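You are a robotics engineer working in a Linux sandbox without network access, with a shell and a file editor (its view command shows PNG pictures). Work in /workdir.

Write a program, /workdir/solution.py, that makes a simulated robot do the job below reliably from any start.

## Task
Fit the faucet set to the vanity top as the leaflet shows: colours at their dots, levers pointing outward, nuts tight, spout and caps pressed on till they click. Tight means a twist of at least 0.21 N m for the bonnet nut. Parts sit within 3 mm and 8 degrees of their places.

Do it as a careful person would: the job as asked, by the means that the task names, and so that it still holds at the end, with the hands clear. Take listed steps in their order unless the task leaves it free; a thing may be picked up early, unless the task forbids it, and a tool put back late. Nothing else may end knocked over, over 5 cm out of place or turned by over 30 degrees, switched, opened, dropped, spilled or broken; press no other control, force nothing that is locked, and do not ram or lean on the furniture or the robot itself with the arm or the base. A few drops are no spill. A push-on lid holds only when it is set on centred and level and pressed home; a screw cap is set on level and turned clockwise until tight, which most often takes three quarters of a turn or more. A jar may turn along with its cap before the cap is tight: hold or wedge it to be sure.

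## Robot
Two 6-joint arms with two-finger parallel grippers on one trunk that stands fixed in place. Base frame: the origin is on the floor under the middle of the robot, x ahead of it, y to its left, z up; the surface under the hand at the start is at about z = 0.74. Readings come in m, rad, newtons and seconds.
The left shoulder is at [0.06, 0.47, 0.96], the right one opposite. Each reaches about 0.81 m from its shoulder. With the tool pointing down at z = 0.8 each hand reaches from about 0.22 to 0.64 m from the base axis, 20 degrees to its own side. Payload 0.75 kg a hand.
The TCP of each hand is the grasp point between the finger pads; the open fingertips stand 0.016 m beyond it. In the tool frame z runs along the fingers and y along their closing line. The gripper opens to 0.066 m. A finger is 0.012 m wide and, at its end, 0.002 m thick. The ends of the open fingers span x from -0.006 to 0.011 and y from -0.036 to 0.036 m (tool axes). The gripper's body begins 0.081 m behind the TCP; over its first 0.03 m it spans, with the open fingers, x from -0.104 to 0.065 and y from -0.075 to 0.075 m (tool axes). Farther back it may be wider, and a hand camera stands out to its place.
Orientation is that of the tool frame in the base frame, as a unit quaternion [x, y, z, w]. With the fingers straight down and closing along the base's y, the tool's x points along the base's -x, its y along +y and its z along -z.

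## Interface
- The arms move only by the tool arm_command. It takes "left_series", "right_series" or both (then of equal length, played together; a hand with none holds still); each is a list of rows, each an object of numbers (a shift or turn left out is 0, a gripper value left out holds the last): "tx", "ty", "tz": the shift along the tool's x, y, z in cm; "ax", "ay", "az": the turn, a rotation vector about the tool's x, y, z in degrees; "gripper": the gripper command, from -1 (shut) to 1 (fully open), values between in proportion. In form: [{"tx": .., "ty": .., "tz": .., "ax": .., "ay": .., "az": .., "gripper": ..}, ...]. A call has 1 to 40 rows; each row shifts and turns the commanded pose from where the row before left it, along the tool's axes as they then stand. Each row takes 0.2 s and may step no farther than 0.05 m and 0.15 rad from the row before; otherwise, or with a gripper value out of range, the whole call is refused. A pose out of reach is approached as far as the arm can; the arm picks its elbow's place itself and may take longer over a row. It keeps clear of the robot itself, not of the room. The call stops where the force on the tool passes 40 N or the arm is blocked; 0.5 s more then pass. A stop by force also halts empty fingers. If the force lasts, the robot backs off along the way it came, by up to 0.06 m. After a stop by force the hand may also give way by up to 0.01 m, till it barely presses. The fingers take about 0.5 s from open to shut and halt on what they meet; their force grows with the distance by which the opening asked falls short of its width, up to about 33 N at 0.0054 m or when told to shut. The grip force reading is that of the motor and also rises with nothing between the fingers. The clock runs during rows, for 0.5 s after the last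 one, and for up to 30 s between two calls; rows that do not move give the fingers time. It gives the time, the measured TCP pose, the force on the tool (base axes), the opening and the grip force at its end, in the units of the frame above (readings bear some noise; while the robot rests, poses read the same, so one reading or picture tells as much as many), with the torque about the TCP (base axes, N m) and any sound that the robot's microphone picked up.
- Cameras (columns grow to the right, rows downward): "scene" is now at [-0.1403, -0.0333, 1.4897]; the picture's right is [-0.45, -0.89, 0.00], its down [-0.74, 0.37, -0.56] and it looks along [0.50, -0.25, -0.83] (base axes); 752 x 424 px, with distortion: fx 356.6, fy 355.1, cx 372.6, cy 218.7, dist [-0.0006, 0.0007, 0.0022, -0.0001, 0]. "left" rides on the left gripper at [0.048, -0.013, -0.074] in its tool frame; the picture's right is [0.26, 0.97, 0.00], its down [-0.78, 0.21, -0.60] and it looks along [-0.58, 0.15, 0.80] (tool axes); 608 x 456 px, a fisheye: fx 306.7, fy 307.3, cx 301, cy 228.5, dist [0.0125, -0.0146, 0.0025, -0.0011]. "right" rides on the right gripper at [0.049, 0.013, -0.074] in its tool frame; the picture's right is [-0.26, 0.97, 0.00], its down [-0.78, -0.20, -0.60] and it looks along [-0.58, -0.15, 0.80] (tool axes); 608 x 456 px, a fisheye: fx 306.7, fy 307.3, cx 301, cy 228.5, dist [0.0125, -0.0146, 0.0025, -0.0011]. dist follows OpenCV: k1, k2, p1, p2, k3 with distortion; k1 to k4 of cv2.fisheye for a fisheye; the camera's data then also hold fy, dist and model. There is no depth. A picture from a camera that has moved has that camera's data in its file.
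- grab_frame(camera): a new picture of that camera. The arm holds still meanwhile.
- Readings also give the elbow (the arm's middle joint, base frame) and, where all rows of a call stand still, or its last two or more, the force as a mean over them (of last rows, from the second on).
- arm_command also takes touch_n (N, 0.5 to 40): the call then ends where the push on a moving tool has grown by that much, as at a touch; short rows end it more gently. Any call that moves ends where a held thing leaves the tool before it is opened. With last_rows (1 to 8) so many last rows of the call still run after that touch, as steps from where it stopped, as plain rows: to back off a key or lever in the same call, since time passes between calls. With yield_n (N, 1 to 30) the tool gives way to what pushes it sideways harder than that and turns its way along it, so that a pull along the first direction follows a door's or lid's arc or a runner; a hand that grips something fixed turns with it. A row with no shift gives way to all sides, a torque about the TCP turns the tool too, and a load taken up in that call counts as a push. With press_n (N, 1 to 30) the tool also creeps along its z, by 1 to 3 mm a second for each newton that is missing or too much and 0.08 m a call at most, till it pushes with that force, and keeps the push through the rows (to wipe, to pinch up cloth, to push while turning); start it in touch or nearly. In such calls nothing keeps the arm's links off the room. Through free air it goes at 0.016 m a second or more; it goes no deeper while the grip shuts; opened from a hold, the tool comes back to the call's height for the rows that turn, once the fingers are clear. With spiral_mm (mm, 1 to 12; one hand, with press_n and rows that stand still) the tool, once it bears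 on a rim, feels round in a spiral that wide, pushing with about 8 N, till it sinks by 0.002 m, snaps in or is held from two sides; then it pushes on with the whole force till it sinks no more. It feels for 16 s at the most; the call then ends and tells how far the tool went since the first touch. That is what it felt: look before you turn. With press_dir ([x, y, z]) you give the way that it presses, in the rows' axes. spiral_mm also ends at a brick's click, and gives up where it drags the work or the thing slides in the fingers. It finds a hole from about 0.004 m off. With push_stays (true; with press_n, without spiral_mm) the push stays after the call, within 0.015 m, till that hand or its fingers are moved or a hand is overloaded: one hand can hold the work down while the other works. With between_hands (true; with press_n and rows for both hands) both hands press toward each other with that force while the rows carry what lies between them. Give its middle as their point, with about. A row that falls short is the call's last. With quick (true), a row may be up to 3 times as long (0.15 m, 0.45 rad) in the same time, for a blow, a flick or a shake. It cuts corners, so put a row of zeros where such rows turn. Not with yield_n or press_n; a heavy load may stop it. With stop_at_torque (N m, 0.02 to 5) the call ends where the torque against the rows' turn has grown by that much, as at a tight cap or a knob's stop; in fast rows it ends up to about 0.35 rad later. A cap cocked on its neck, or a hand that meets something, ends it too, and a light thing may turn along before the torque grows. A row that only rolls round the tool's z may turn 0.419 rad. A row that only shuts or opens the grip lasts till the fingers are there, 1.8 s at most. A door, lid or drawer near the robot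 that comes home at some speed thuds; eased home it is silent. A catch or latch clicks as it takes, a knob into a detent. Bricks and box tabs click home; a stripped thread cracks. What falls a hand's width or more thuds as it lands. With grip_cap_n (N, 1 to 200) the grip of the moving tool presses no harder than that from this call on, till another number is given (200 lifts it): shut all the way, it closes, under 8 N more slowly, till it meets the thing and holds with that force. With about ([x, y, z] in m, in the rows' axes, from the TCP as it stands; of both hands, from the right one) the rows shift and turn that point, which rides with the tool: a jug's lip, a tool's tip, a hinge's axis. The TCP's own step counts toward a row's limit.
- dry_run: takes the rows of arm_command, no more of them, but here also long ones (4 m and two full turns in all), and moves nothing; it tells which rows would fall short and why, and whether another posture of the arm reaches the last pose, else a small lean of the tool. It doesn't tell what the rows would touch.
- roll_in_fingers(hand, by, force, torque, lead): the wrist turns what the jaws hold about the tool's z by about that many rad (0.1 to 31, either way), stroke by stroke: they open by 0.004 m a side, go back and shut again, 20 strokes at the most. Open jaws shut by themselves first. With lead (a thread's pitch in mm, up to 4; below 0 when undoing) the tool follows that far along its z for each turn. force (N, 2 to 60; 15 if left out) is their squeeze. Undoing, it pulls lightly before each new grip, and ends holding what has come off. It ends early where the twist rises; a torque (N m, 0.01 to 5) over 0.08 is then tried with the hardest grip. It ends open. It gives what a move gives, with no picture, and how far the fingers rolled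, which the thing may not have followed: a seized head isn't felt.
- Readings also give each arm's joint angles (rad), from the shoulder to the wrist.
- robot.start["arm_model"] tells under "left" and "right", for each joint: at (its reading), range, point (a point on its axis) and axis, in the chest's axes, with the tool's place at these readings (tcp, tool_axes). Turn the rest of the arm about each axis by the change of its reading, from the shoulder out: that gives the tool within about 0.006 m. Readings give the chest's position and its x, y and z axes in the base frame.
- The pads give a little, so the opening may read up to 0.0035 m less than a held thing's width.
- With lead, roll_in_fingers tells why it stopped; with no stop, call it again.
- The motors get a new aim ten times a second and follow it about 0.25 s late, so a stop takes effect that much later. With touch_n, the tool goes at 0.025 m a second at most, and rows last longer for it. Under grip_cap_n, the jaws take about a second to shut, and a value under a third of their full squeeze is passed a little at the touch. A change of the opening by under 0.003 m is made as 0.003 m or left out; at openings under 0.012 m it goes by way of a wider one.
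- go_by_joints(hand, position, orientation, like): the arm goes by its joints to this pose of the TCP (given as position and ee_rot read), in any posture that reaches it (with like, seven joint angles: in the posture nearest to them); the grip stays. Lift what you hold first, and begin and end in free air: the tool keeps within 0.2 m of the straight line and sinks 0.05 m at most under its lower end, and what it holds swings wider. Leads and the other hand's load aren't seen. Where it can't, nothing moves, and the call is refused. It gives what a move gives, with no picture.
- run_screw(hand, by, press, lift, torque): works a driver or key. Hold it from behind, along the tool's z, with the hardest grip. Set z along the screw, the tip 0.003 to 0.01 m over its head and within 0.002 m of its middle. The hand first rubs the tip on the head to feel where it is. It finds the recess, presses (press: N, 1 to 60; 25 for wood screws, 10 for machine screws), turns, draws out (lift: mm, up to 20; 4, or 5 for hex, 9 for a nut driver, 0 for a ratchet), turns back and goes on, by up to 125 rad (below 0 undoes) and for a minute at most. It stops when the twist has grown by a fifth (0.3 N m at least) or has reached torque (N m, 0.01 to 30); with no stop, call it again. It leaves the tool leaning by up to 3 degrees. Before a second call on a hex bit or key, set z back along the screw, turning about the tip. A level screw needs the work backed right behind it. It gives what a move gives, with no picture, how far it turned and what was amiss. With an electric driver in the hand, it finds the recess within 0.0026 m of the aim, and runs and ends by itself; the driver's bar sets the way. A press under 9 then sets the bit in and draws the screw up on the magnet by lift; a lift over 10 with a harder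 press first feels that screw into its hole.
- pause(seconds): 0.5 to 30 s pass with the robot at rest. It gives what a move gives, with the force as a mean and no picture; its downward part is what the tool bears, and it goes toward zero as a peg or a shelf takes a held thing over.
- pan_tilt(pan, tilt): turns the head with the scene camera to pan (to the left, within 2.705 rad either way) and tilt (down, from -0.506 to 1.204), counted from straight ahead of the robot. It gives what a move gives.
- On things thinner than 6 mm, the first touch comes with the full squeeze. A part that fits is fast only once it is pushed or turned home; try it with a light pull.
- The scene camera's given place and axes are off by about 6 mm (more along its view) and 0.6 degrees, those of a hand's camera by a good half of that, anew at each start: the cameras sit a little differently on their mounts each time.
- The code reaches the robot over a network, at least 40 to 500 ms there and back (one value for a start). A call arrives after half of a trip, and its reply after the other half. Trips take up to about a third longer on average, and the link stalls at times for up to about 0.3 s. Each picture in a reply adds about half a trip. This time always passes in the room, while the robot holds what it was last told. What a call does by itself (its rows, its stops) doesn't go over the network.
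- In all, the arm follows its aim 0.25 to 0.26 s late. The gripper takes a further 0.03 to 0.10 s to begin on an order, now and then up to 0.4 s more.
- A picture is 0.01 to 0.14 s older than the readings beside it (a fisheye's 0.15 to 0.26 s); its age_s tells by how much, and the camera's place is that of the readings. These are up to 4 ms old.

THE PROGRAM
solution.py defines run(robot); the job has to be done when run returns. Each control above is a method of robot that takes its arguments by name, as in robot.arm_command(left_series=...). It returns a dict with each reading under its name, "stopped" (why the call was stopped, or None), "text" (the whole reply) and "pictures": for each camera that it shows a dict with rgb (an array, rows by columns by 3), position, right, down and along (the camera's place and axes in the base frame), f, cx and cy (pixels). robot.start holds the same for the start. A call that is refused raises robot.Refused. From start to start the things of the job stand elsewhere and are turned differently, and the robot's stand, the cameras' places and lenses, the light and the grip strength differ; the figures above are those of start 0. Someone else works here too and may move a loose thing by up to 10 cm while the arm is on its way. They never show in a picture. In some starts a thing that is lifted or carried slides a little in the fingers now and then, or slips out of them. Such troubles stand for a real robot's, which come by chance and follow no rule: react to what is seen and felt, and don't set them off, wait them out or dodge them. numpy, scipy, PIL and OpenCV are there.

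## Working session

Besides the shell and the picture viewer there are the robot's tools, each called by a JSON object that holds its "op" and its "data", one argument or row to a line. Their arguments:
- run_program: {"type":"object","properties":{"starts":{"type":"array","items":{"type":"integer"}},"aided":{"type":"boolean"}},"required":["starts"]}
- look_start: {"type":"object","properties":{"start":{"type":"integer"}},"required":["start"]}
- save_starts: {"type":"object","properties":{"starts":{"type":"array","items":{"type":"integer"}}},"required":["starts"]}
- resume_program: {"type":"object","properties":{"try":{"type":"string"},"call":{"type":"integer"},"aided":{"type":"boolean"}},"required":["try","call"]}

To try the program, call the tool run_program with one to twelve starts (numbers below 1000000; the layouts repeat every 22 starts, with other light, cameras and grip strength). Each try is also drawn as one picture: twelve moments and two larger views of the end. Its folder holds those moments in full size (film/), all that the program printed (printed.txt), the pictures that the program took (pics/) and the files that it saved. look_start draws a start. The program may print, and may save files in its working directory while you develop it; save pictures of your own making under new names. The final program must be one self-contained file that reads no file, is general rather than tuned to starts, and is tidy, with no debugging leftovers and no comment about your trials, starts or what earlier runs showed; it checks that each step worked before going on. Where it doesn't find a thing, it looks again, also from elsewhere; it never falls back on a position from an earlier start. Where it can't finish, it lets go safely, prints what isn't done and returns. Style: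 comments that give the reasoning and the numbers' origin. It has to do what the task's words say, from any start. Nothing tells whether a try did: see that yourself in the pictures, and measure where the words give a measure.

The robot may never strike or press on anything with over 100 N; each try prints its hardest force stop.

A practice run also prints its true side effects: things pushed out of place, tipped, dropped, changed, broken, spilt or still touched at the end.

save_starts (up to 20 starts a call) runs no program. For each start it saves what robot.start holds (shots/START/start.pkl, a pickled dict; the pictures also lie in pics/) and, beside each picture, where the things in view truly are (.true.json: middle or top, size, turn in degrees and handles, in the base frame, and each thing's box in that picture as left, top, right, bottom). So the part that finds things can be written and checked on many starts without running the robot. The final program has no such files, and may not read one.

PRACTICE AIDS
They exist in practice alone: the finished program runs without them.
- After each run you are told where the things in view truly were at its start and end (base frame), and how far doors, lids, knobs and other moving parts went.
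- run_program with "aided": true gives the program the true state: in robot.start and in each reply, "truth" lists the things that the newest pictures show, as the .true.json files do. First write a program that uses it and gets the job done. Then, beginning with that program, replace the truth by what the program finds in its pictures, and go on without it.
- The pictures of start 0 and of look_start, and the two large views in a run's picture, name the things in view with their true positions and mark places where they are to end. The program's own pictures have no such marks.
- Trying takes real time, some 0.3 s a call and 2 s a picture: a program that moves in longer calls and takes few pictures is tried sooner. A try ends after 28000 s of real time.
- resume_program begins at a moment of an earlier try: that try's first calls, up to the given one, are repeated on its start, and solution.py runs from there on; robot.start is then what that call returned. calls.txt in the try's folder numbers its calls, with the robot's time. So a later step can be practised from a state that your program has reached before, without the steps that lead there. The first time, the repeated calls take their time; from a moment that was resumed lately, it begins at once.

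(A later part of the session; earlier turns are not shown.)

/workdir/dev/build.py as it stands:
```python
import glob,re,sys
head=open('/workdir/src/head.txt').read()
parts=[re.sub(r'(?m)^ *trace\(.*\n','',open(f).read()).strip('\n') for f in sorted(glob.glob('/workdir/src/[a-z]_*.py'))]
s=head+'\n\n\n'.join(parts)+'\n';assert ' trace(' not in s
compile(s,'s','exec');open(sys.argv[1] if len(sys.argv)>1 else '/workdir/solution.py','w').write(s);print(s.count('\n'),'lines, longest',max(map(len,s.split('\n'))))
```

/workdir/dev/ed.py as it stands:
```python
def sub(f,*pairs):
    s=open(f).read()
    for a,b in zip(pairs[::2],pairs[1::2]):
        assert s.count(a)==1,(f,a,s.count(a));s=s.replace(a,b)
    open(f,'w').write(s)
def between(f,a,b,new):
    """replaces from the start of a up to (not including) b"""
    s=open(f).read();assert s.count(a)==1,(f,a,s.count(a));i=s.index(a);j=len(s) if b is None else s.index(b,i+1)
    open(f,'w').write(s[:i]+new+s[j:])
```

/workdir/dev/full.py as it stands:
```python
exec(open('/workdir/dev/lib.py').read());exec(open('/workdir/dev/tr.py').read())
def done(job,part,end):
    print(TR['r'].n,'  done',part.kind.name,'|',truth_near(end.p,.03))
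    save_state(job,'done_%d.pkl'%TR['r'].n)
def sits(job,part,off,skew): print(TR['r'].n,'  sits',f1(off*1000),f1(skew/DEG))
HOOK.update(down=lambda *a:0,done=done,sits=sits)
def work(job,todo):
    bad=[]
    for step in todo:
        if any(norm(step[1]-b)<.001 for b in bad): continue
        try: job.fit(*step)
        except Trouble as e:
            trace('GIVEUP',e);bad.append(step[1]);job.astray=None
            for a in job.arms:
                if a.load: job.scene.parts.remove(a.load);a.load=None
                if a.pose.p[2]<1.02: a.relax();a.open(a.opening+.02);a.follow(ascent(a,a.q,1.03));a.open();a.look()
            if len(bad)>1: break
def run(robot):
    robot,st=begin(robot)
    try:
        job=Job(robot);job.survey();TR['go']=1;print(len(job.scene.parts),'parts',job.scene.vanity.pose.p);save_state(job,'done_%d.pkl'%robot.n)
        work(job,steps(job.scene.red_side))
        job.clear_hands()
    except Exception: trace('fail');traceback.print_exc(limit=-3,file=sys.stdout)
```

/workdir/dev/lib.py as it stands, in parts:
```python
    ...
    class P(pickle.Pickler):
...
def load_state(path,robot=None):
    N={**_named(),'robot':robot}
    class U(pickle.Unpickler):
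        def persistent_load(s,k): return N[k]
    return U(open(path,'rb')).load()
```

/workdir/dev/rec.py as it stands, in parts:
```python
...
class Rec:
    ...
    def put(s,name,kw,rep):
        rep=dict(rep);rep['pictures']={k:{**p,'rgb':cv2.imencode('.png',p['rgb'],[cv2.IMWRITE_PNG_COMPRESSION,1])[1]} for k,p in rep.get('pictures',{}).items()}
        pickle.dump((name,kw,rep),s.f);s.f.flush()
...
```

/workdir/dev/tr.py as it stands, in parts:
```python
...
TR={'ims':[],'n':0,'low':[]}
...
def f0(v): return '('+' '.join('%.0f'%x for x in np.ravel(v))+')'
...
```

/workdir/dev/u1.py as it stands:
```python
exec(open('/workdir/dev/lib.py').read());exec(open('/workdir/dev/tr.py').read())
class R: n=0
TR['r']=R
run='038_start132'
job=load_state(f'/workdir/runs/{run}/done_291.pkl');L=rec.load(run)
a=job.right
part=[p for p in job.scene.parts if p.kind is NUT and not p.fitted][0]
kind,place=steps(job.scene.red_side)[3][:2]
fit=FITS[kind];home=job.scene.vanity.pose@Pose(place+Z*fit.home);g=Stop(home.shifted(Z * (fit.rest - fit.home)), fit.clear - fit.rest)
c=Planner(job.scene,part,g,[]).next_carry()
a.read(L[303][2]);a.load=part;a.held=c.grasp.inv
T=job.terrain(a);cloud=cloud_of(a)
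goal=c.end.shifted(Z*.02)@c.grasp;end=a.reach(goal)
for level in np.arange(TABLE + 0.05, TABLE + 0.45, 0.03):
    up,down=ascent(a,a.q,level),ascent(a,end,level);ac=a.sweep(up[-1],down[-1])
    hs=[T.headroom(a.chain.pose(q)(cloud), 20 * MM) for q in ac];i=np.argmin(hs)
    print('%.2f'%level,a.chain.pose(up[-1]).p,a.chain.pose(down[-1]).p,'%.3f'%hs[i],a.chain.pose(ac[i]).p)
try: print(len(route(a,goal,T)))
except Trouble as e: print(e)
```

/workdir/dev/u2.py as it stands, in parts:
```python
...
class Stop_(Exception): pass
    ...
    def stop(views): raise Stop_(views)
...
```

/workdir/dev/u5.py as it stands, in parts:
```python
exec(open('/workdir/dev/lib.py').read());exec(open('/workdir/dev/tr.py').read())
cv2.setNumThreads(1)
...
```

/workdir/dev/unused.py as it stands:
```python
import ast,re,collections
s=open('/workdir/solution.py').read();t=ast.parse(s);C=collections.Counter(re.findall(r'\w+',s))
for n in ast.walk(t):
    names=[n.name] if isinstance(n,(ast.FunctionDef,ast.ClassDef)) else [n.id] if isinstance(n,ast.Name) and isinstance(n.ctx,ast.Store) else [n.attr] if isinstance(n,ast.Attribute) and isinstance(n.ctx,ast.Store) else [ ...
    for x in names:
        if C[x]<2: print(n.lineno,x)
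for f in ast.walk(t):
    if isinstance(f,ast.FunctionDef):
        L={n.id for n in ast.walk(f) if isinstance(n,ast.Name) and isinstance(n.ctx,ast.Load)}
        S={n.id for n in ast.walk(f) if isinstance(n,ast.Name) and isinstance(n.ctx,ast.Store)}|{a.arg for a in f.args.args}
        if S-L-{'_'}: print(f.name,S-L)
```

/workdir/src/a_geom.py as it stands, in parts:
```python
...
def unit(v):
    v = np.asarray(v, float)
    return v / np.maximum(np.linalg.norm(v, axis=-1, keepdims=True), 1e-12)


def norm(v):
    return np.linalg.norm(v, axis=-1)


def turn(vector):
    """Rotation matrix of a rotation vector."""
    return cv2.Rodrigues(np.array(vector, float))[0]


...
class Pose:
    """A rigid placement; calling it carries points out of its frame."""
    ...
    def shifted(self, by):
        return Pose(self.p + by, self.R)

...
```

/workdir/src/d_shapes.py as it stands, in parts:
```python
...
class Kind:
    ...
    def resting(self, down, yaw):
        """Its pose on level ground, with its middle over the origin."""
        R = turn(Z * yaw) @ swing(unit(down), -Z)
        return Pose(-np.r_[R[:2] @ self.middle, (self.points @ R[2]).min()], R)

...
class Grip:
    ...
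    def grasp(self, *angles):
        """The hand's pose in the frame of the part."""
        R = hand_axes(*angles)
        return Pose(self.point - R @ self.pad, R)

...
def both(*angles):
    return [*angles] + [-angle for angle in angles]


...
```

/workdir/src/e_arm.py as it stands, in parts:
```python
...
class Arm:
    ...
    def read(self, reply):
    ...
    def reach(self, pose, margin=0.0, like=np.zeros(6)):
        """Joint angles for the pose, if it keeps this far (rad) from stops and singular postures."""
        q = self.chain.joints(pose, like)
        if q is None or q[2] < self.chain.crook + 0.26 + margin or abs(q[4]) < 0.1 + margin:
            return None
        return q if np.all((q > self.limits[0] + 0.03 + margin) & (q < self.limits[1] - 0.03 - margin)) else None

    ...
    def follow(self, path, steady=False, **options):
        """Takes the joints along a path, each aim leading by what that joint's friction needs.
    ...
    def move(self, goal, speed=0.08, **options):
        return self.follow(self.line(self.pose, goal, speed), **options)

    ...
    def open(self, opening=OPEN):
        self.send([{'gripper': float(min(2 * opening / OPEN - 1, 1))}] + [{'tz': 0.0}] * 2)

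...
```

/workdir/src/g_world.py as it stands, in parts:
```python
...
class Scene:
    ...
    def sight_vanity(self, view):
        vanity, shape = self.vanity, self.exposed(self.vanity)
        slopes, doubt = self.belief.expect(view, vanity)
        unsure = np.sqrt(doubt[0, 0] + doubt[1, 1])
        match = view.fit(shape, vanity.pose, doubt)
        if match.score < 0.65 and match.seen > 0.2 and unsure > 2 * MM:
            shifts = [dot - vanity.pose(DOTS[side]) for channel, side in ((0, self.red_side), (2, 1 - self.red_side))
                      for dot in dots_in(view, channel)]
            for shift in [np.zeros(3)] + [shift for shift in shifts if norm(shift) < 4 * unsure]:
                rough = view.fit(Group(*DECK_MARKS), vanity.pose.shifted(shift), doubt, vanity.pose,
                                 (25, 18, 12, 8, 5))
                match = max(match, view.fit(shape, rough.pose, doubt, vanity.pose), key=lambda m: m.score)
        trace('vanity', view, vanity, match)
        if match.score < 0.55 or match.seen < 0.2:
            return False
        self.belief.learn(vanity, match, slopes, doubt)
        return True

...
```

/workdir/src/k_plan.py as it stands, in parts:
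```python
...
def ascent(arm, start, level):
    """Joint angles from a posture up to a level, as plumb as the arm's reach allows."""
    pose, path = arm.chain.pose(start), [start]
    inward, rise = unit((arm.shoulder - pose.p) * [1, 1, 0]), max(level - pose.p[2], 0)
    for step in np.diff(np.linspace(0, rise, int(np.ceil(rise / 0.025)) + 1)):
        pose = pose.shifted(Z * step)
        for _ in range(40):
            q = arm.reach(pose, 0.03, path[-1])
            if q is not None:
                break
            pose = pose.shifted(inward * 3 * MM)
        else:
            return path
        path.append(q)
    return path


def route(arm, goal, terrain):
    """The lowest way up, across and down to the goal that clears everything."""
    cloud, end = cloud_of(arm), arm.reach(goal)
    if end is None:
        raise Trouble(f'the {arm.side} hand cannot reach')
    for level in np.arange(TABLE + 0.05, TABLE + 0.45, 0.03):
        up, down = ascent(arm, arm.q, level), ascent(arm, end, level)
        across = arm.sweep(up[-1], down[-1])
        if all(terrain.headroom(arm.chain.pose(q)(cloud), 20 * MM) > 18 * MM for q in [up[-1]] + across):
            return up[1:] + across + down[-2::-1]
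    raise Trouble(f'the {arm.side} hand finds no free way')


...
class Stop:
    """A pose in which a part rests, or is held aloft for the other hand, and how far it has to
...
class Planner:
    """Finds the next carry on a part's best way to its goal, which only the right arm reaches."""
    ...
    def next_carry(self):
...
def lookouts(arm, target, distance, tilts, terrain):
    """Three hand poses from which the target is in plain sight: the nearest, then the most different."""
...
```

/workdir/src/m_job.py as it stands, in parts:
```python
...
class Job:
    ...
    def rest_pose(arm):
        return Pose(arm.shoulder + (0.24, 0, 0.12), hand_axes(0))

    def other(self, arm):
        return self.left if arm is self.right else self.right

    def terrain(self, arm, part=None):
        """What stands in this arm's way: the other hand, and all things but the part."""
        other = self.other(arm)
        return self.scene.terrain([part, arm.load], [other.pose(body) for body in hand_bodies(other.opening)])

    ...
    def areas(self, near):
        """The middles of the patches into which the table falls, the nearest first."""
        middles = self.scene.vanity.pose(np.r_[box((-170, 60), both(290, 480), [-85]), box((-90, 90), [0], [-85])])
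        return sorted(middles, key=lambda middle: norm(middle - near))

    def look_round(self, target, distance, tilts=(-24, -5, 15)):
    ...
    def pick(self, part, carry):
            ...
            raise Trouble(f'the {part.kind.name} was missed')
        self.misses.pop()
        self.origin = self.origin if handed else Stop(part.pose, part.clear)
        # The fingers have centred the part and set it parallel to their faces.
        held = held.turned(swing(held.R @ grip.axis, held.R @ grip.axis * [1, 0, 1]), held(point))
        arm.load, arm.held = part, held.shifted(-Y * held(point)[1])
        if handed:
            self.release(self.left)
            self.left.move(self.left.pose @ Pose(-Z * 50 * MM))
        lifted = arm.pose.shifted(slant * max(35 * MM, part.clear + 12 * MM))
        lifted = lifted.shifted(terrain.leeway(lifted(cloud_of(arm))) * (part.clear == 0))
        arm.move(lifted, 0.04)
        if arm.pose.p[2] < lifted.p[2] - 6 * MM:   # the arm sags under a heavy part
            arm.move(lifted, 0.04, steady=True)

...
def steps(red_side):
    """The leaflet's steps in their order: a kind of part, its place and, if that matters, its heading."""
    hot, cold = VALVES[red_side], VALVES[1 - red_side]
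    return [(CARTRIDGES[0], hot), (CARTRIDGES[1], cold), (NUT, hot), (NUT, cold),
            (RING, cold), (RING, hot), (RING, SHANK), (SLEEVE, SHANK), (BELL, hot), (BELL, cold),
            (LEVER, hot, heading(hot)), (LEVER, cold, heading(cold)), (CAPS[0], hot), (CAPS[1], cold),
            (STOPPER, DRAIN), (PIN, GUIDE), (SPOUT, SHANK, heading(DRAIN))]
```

```bash
cd /workdir; cat > /tmp/e.py <<'E'
exec(open('dev/ed.py').read())
between('src/k_plan.py','''        pose = pose.shifted(Z * step)
        for _ in range(40):''','''def route(''','''        postures = (arm.reach(pose.shifted(Z * step + inward * i * MM), 0.03, path[-1]) for i in range(0, 120, 3))
        # Where the wrist can't keep the hand as it is, the shoulder alone lifts it.
        raised = path[-1] - np.eye(6)[1] * step / norm((pose.p - arm.shoulder)[:2])
        path.append(next((q for q in postures if q is not None), raised))
        pose = arm.chain.pose(path[-1])
    return path


''')
sub('src/g_world.py','''        match = view.fit(shape, vanity.pose, doubt)
        if match.score < 0.65''','''        match, least = view.fit(shape, vanity.pose, doubt), 0.55
        if match.score < least and match.seen > 0.2:   # the filter may be surer of the arm than it ought to be
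            wide = view.fit(shape, vanity.pose, doubt, reaches=(12, 8, 5, 3, 2, 1.5, 1.2))
            if wide.score > match.score + 0.12:
                match, least = wide, 0.55 if unsure > 2 * MM else 0.48
        if match.score < 0.65''','if match.score < 0.55 or match.seen < 0.2:','if match.score < least or match.seen < 0.2:')
sub('src/m_job.py','''        """The middles of the patches into which the table falls, the nearest first."""
        middles = self.scene.vanity.pose(np.r_[box((-170, 60), both(290, 480), [-85]), box((-90, 90), [0], [-85])])
        return sorted(middles, key=lambda middle: norm(middle - near))
''','''        """The middles of the patches into which the table falls, as far as the hands reach; the nearest first."""
        beside, under = box((-170, 60, 250), both(290, 480, 670), [-85]), box((-90, 90), [0], [-85])
        return sorted((middle for middle in self.scene.vanity.pose(np.r_[beside, under])
                       if any(0.3 < norm(middle - arm.shoulder) < 0.82 for arm in self.arms)),
                      key=lambda middle: norm(middle - near))
''','''            self.left.move(self.left.pose @ Pose(-Z * 50 * MM))
''','''            back = [self.left.reach(self.left.pose @ Pose(-Z * far * MM), like=self.left.q) for far in (12, 25, 38, 50)]
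            self.left.follow([q for q in back if q is not None])
''')
E
cat dev/ed.py; python3 /tmp/e.py; sed -n 8,40p src/k_plan.py; python3 dev/u1.py; cat dev/s8.py
```

```text
def sub(f,*pairs):
    s=open(f).read()
    for a,b in zip(pairs[::2],pairs[1::2]):
        assert s.count(a)==1,(f,a,s.count(a));s=s.replace(a,b)
    open(f,'w').write(s)
def between(f,a,b,new):
    """replaces from the start of a up to (not including) b"""
    s=open(f).read();assert s.count(a)==1,(f,a,s.count(a));i=s.index(a);j=len(s) if b is None else s.index(b,i+1)
    open(f,'w').write(s[:i]+new+s[j:])

def ascent(arm, start, level):
    """Joint angles from a posture up to a level, as plumb as the arm's reach allows."""
    pose, path = arm.chain.pose(start), [start]
    inward, rise = unit((arm.shoulder - pose.p) * [1, 1, 0]), max(level - pose.p[2], 0)
    for step in np.diff(np.linspace(0, rise, int(np.ceil(rise / 0.025)) + 1)):
        postures = (arm.reach(pose.shifted(Z * step + inward * i * MM), 0.03, path[-1]) for i in range(0, 120, 3))
        # Where the wrist can't keep the hand as it is, the shoulder alone lifts it.
        raised = path[-1] - np.eye(6)[1] * step / norm((pose.p - arm.shoulder)[:2])
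        path.append(next((q for q in postures if q is not None), raised))
        pose = arm.chain.pose(path[-1])
    return path


def route(arm, goal, terrain):
    """The lowest way up, across and down to the goal that clears everything."""
    cloud, end = cloud_of(arm), arm.reach(goal)
    if end is None:
        raise Trouble(f'the {arm.side} hand cannot reach')
    for level in np.arange(TABLE + 0.05, TABLE + 0.45, 0.03):
        up, down = ascent(arm, arm.q, level), ascent(arm, end, level)
        across = arm.sweep(up[-1], down[-1])
        if all(terrain.headroom(arm.chain.pose(q)(cloud), 20 * MM) > 18 * MM for q in [up[-1]] + across):
            return up[1:] + across + down[-2::-1]
    raise Trouble(f'the {arm.side} hand finds no free way')


def strain(arm, q):
    """What a posture costs: a nearly straight elbow or wrist steers badly."""
    return (3 * max(0, 0.9 - q[2] + arm.chain.crook) ** 2 + 6 * max(0, 0.6 - abs(q[4])) ** 2
            + 0.3 * q[3] ** 2 + 0.06 * q[5] ** 2)


0 PLAN bonnet nut (203 -528 740) cost (11.7) t2 right g4 tilt 55/5 q (-0.6 0.7 2.2 0.2 1.2 -3.0) (0.9 0.3 2.4 -0.2 -0.6 0.2) to (333 -128 825)
0.79 [ 0.25 -0.57  0.79] [ 0.33 -0.14  0.87] -0.179 [ 0.39 -0.4   0.76]
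0.82 [ 0.25 -0.57  0.82] [ 0.33 -0.14  0.87] -0.169 [ 0.39 -0.4   0.77]
0.85 [ 0.25 -0.57  0.85] [ 0.33 -0.14  0.87] -0.159 [ 0.39 -0.4   0.78]
0.88 [ 0.25 -0.57  0.88] [ 0.33 -0.14  0.88] -0.139 [ 0.4 -0.4  0.8]
0.91 [ 0.25 -0.57  0.91] [ 0.33 -0.14  0.91] -0.108 [ 0.4  -0.4   0.83]
0.94 [ 0.25 -0.57  0.94] [ 0.33 -0.14  0.94] -0.075 [ 0.4  -0.41  0.86]
0.97 [ 0.25 -0.57  0.97] [ 0.33 -0.14  0.97] -0.045 [ 0.41 -0.41  0.89]
1.00 [ 0.25 -0.57  1.  ] [ 0.26 -0.22  1.  ] 0.125 [ 0.26 -0.22  1.  ]
1.03 [ 0.25 -0.57  1.03] [ 0.27 -0.21  1.03] 0.156 [ 0.27 -0.21  1.03]
1.06 [ 0.24 -0.56  1.06] [ 0.26 -0.22  1.06] 0.175 [ 0.26 -0.22  1.06]
1.09 [ 0.2  -0.54  1.09] [ 0.26 -0.22  1.09] 0.164 [ 0.21 -0.59  1.05]
1.12 [ 0.21 -0.54  1.12] [ 0.2  -0.29  1.12] 0.213 [ 0.21 -0.56  1.1 ]
1.15 [ 0.18 -0.52  1.14] [ 0.2  -0.3   1.15] 0.224 [ 0.19 -0.53  1.13]
1.18 [ 0.14 -0.49  1.17] [ 0.21 -0.29  1.18] 0.232 [ 0.16 -0.53  1.16]
68
exec(open('/workdir/dev/s7.py').read().split("if __name__")[0]);trace=lambda *a:0
rng=np.random.default_rng(int(sys.argv[1]))
for kind,st,place in [((LEVER,743,VALVES[0]),(SPOUT,743,SHANK),(PIN,743,GUIDE),(CAPS[0],743,VALVES[0]),(STOPPER,743,DRAIN),(BELL,667,VALVES[0]),(SLEEVE,602,SHANK),(NUT,140,VALVES[0]),(CARTRIDGES[0],37,VALVES[0]))[int(i)] for i in sys.argv[2]]:
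  for down in kind.falls:
    out=[]
    for i in range(4):
      job=load_state(f'runs/029_start42/done_{st}.pkl');job.scene.furniture[:1]=STAND;part=next(p for p in job.scene.parts if p.kind is kind and not p.fitted);T=job.scene.terrain([part])
      while True:
        pose=kind.resting(down,rng.uniform(0,6.28)).shifted(np.r_[part.pose.p[:2]+rng.uniform(-.17,.17,2),.74])
        if T.height(pose(kind.points),12*MM).max()<.741: break
      part.put(pose);fit=FITS[kind];home=job.scene.vanity.pose@Pose(place+Z*fit.home,turn(Z*(np.pi if kind is SPOUT else np.pi/2)));g=Stop(home.shifted(Z*(fit.rest-fit.home)),fit.clear-fit.rest)
      try:
        for k in range(4):
          c=Planner(job.scene,part,g,[]).next_carry();part.put(c.end);job.left.load=None
          if c.stop.aloft: job.left.load=part;job.left.grip=c.grip;job.left.held=c.grasp.inv;job.left.q=job.left.reach(c.end@c.grasp)
          if c.stop is g: break
        out.append(k+1 if c.stop is g else 'loop')
      except Trouble: out.append('X%d%s'%(k,f0(pose.p[:2]*1000)))
    print(kind.name,down,out,'t%.0f'%time.process_time(),flush=True)
```

```bash
cd /workdir; sed -i 's/for i in range(0, 120, 3))/for i in range(0, 48, 3))/' src/k_plan.py; cat > dev/u6.py <<'E'
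exec(open('/workdir/dev/lib.py').read())
cv2.setNumThreads(1)
def go(job,a,goal,label):
    try:
        T=job.terrain(a);path=route(a,goal,T);Q=np.array([a.q]+path);P=np.array([a.chain.pose(q).p for q in Q])
        jump=np.abs(np.diff(Q,axis=0)).max()
        if jump>.3 or P[:,2].max()>1.1 or np.abs(Q[:,3]).max()>1.5: print('  ',label,a.side,'jump %.2f top %.2f q3 %.1f'%(jump,P[:,2].max(),np.abs(Q[:,3]).max()))
        a.q=path[-1]
    except Trouble as e: print('  ',label,e)
for f in sys.argv[1:]:
  job=load_state(f);print(f)
  for a in job.arms: a.q=a.reach(job.rest_pose(a))
  for kind,place,*yaw in steps(job.scene.red_side):
    fit=FITS[kind];home=job.scene.vanity.pose@Pose(place+Z*fit.home,turn(Z*(yaw or [0])[0]))
    try:
      part=min((p for p in job.scene.parts if p.kind is kind and not p.fitted),key=lambda p:norm(p.pose.p-home.p));g=Stop(home.shifted(Z * (fit.rest - fit.home)), fit.clear - fit.rest)
      for i in range(3):
        c=Planner(job.scene,part,g,[]).next_carry();a=c.arm;a.opening=c.grip.gape
        o=job.other(a)
        if not o.load: o.q=o.reach(job.rest_pose(o))
        go(job,a,(part.pose@c.grasp).shifted(Z*max(.035,part.clear+.012)),kind.name+' pick')
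        job.left.load=None;a.load=part;a.grip=c.grip;a.held=c.grasp.inv;a.opening=c.grip.width
        go(job,a,(c.end@c.grasp).shifted(Z*(c.stop.clear+.02)),kind.name+' put');part.put(c.end)
        if not c.stop.aloft: a.load=None
        if c.stop is g: break
    except (Trouble,ValueError) as e: print(e);job.left.load=None
    part.pose=home;part.fitted=True
E
(python3 dev/u6.py runs/033*/done_37.pkl > /tmp/a.txt 2>&1 &  python3 dev/u6.py runs/034_start1[2]*/done_37.pkl runs/034_start13[01]/done_37.pkl runs/038_start132/done_37.pkl > /tmp/b.txt 2>&1; wait); cat /tmp/a.txt /tmp/b.txt | sed 's/runs.//;s/.done_37.pkl//'
```

```text
033_start110
033_start111
   lift pin put right jump 0.10 top 1.15 q3 0.8
033_start112
   lift pin put right jump 0.15 top 1.15 q3 0.9
033_start113
   lift pin put right jump 0.12 top 1.12 q3 0.9
033_start114
   lift pin put right jump 0.10 top 1.15 q3 0.8
033_start115
   lift pin pick right jump 0.11 top 1.10 q3 0.8
   lift pin put right jump 0.14 top 1.15 q3 0.9
033_start116
033_start117
   lift pin put right jump 0.16 top 1.15 q3 0.8
033_start118
033_start119
   lift pin put right jump 0.16 top 1.15 q3 0.9
033_start120
033_start121
034_start122
034_start123
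   lift pin put right jump 0.15 top 1.15 q3 0.9
034_start124
   lift pin put right jump 0.11 top 1.15 q3 0.9
034_start125
   lift pin put right jump 0.14 top 1.18 q3 1.0
034_start126
034_start127
   lift pin put right jump 0.18 top 1.18 q3 1.0
034_start128
034_start129
   spout put right jump 0.16 top 1.13 q3 0.2
034_start130
034_start131
038_start132
```

```bash
cd /workdir; python3 dev/u1.py | tail -8; cat > dev/u7.py <<'E'
exec(open('/workdir/dev/lib.py').read());exec(open('/workdir/dev/tr.py').read())
class R: n=0
TR['r']=R
job=load_state('runs/038_start133/done_99.pkl');kind=CARTRIDGES[1];part=next(p for p in job.scene.parts if p.kind is kind)
for m in job.areas(part.pose.p):
    a=min(job.arms,key=lambda a:norm(m-a.shoulder));ps=lookouts(a,m,.3,(-24,-5,15),job.scene.terrain());print(f0(m*1000),a.side,[round(unit(p(a.mount.p)-m)[2],2) for p in ps])
fit=FITS[kind];home=job.scene.vanity.pose@Pose(VALVES[1]+Z*fit.home);g=Stop(home,fit.clear-fit.rest)
for yaw in range(0,360,60):
    part.put(kind.resting(kind.falls[0],yaw*DEG).shifted(np.array([.778,.365,.74])))
    try: Planner(job.scene,part,g,[]).next_carry()
    except Trouble as e: print(yaw,e)
E
python3 dev/u7.py 2>&1 | sed 's/np.float64//g' | grep -v "(inf)"
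```

```text
1.00 [ 0.25 -0.57  1.  ] [ 0.33 -0.14  1.  ] -0.014 [ 0.42 -0.41  0.92]
1.03 [ 0.25 -0.57  1.03] [ 0.32 -0.14  1.03] 0.018 [ 0.43 -0.41  0.95]
1.06 [ 0.24 -0.56  1.06] [ 0.32 -0.14  1.06] 0.033 [ 0.41 -0.42  0.97]
1.09 [ 0.2  -0.54  1.09] [ 0.32 -0.15  1.09] 0.075 [ 0.4  -0.41  1.01]
1.12 [ 0.21 -0.54  1.12] [ 0.31 -0.16  1.12] 0.130 [ 0.41 -0.41  1.06]
1.15 [ 0.18 -0.52  1.14] [ 0.28 -0.19  1.15] 0.223 [ 0.19 -0.53  1.13]
1.18 [ 0.14 -0.49  1.17] [ 0.29 -0.18  1.18] 0.214 [ 0.38 -0.4   1.14]
52
(586 275 740) left [(0.98), (0.87), (0.87)]
(585 85 740) left [(0.92), (0.83), (0.84)]
(776 274 740) left [(0.82), (0.75), (0.77)]
(588 465 740) left [(0.99), (0.87), (0.87)]
(356 277 740) left [(0.99), (0.87), (0.87)]
(778 464 740) left [(0.85), (0.79), (0.77)]
(355 87 740) left [(0.99), (0.87), (0.87)]
(358 467 740) left [(0.99), (0.87), (0.87)]
(612 -205 740) right [(0.87), (0.98), (0.86)]
(432 -204 740) right [(0.99), (0.98), (0.98)]
(580 -495 740) right [(0.87), (0.87), (0.98)]
(770 -496 740) right [(0.79), (0.89), (0.82)]
(350 -493 740) right [(0.87), (0.87), (0.98)]
(578 -685 740) right [(0.87), (0.99), (0.87)]
(768 -686 740) right [(0.74), (0.77), (0.82)]
(348 -683 740) right [(0.87), (0.87), (0.87)]
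(577 -875 740) right [(0.83), (0.84), (0.87)]
(347 -873 740) right [(0.87), (0.87), (0.87)]
0 PLAN blue cartridge (742 365 754) cost (14.8) t3 left g4 tilt 135/0 q (-0.2 1.1 0.8 0.2 0.5 -0.4) (-0.3 0.5 2.3 -1.3 0.7 2.2) to (296 254 754)
0 PLAN blue cartridge (760 334 754) cost (15.3) t3 left g4 tilt -105/0 q (-0.1 1.1 0.9 -0.3 0.3 2.0) (-0.7 0.3 2.3 -0.3 0.4 -2.0) to (296 254 754)
120 the blue cartridge lies where no hand can grip it
0 PLAN blue cartridge (814 365 754) cost (7.4) t6 left g3 tilt -56/0 q (-0.2 1.1 0.9 0.3 0.4 -0.4) (-0.8 1.1 1.0 -0.7 1.8 -0.7) to (264 68 740)
240 the blue cartridge lies where no hand can grip it
0 PLAN blue cartridge (760 396 754) cost (38.0) t8 left g4 tilt -132/17 q (-0.0 1.1 0.9 -0.6 0.4 -1.8) (-0.6 0.7 1.7 -0.4 1.2 -0.8) to (332 218 754)
```

```bash
cd /workdir; cat > /tmp/e.py <<'E'
exec(open('dev/ed.py').read())
sub('src/m_job.py','both(290, 480, 670)','both(290, 510)','if any(0.3 < norm(middle - arm.shoulder) < 0.82','if any(norm(middle - arm.shoulder) < 0.85')
E
python3 /tmp/e.py; python3 dev/build.py; awk 'length>120' solution.py; python3 dev/unused.py; cp dev/full.py solution.py
```

```text
2136 lines, longest 121
        if carry.stop.clear and carry.grip.axis[0]:   # pushed down by its handle, a lever locks unless that is held high
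2125 run
59 __call__
62 __matmul__
outline {'eye', 'spacing'}
outline {'spacing'}
```

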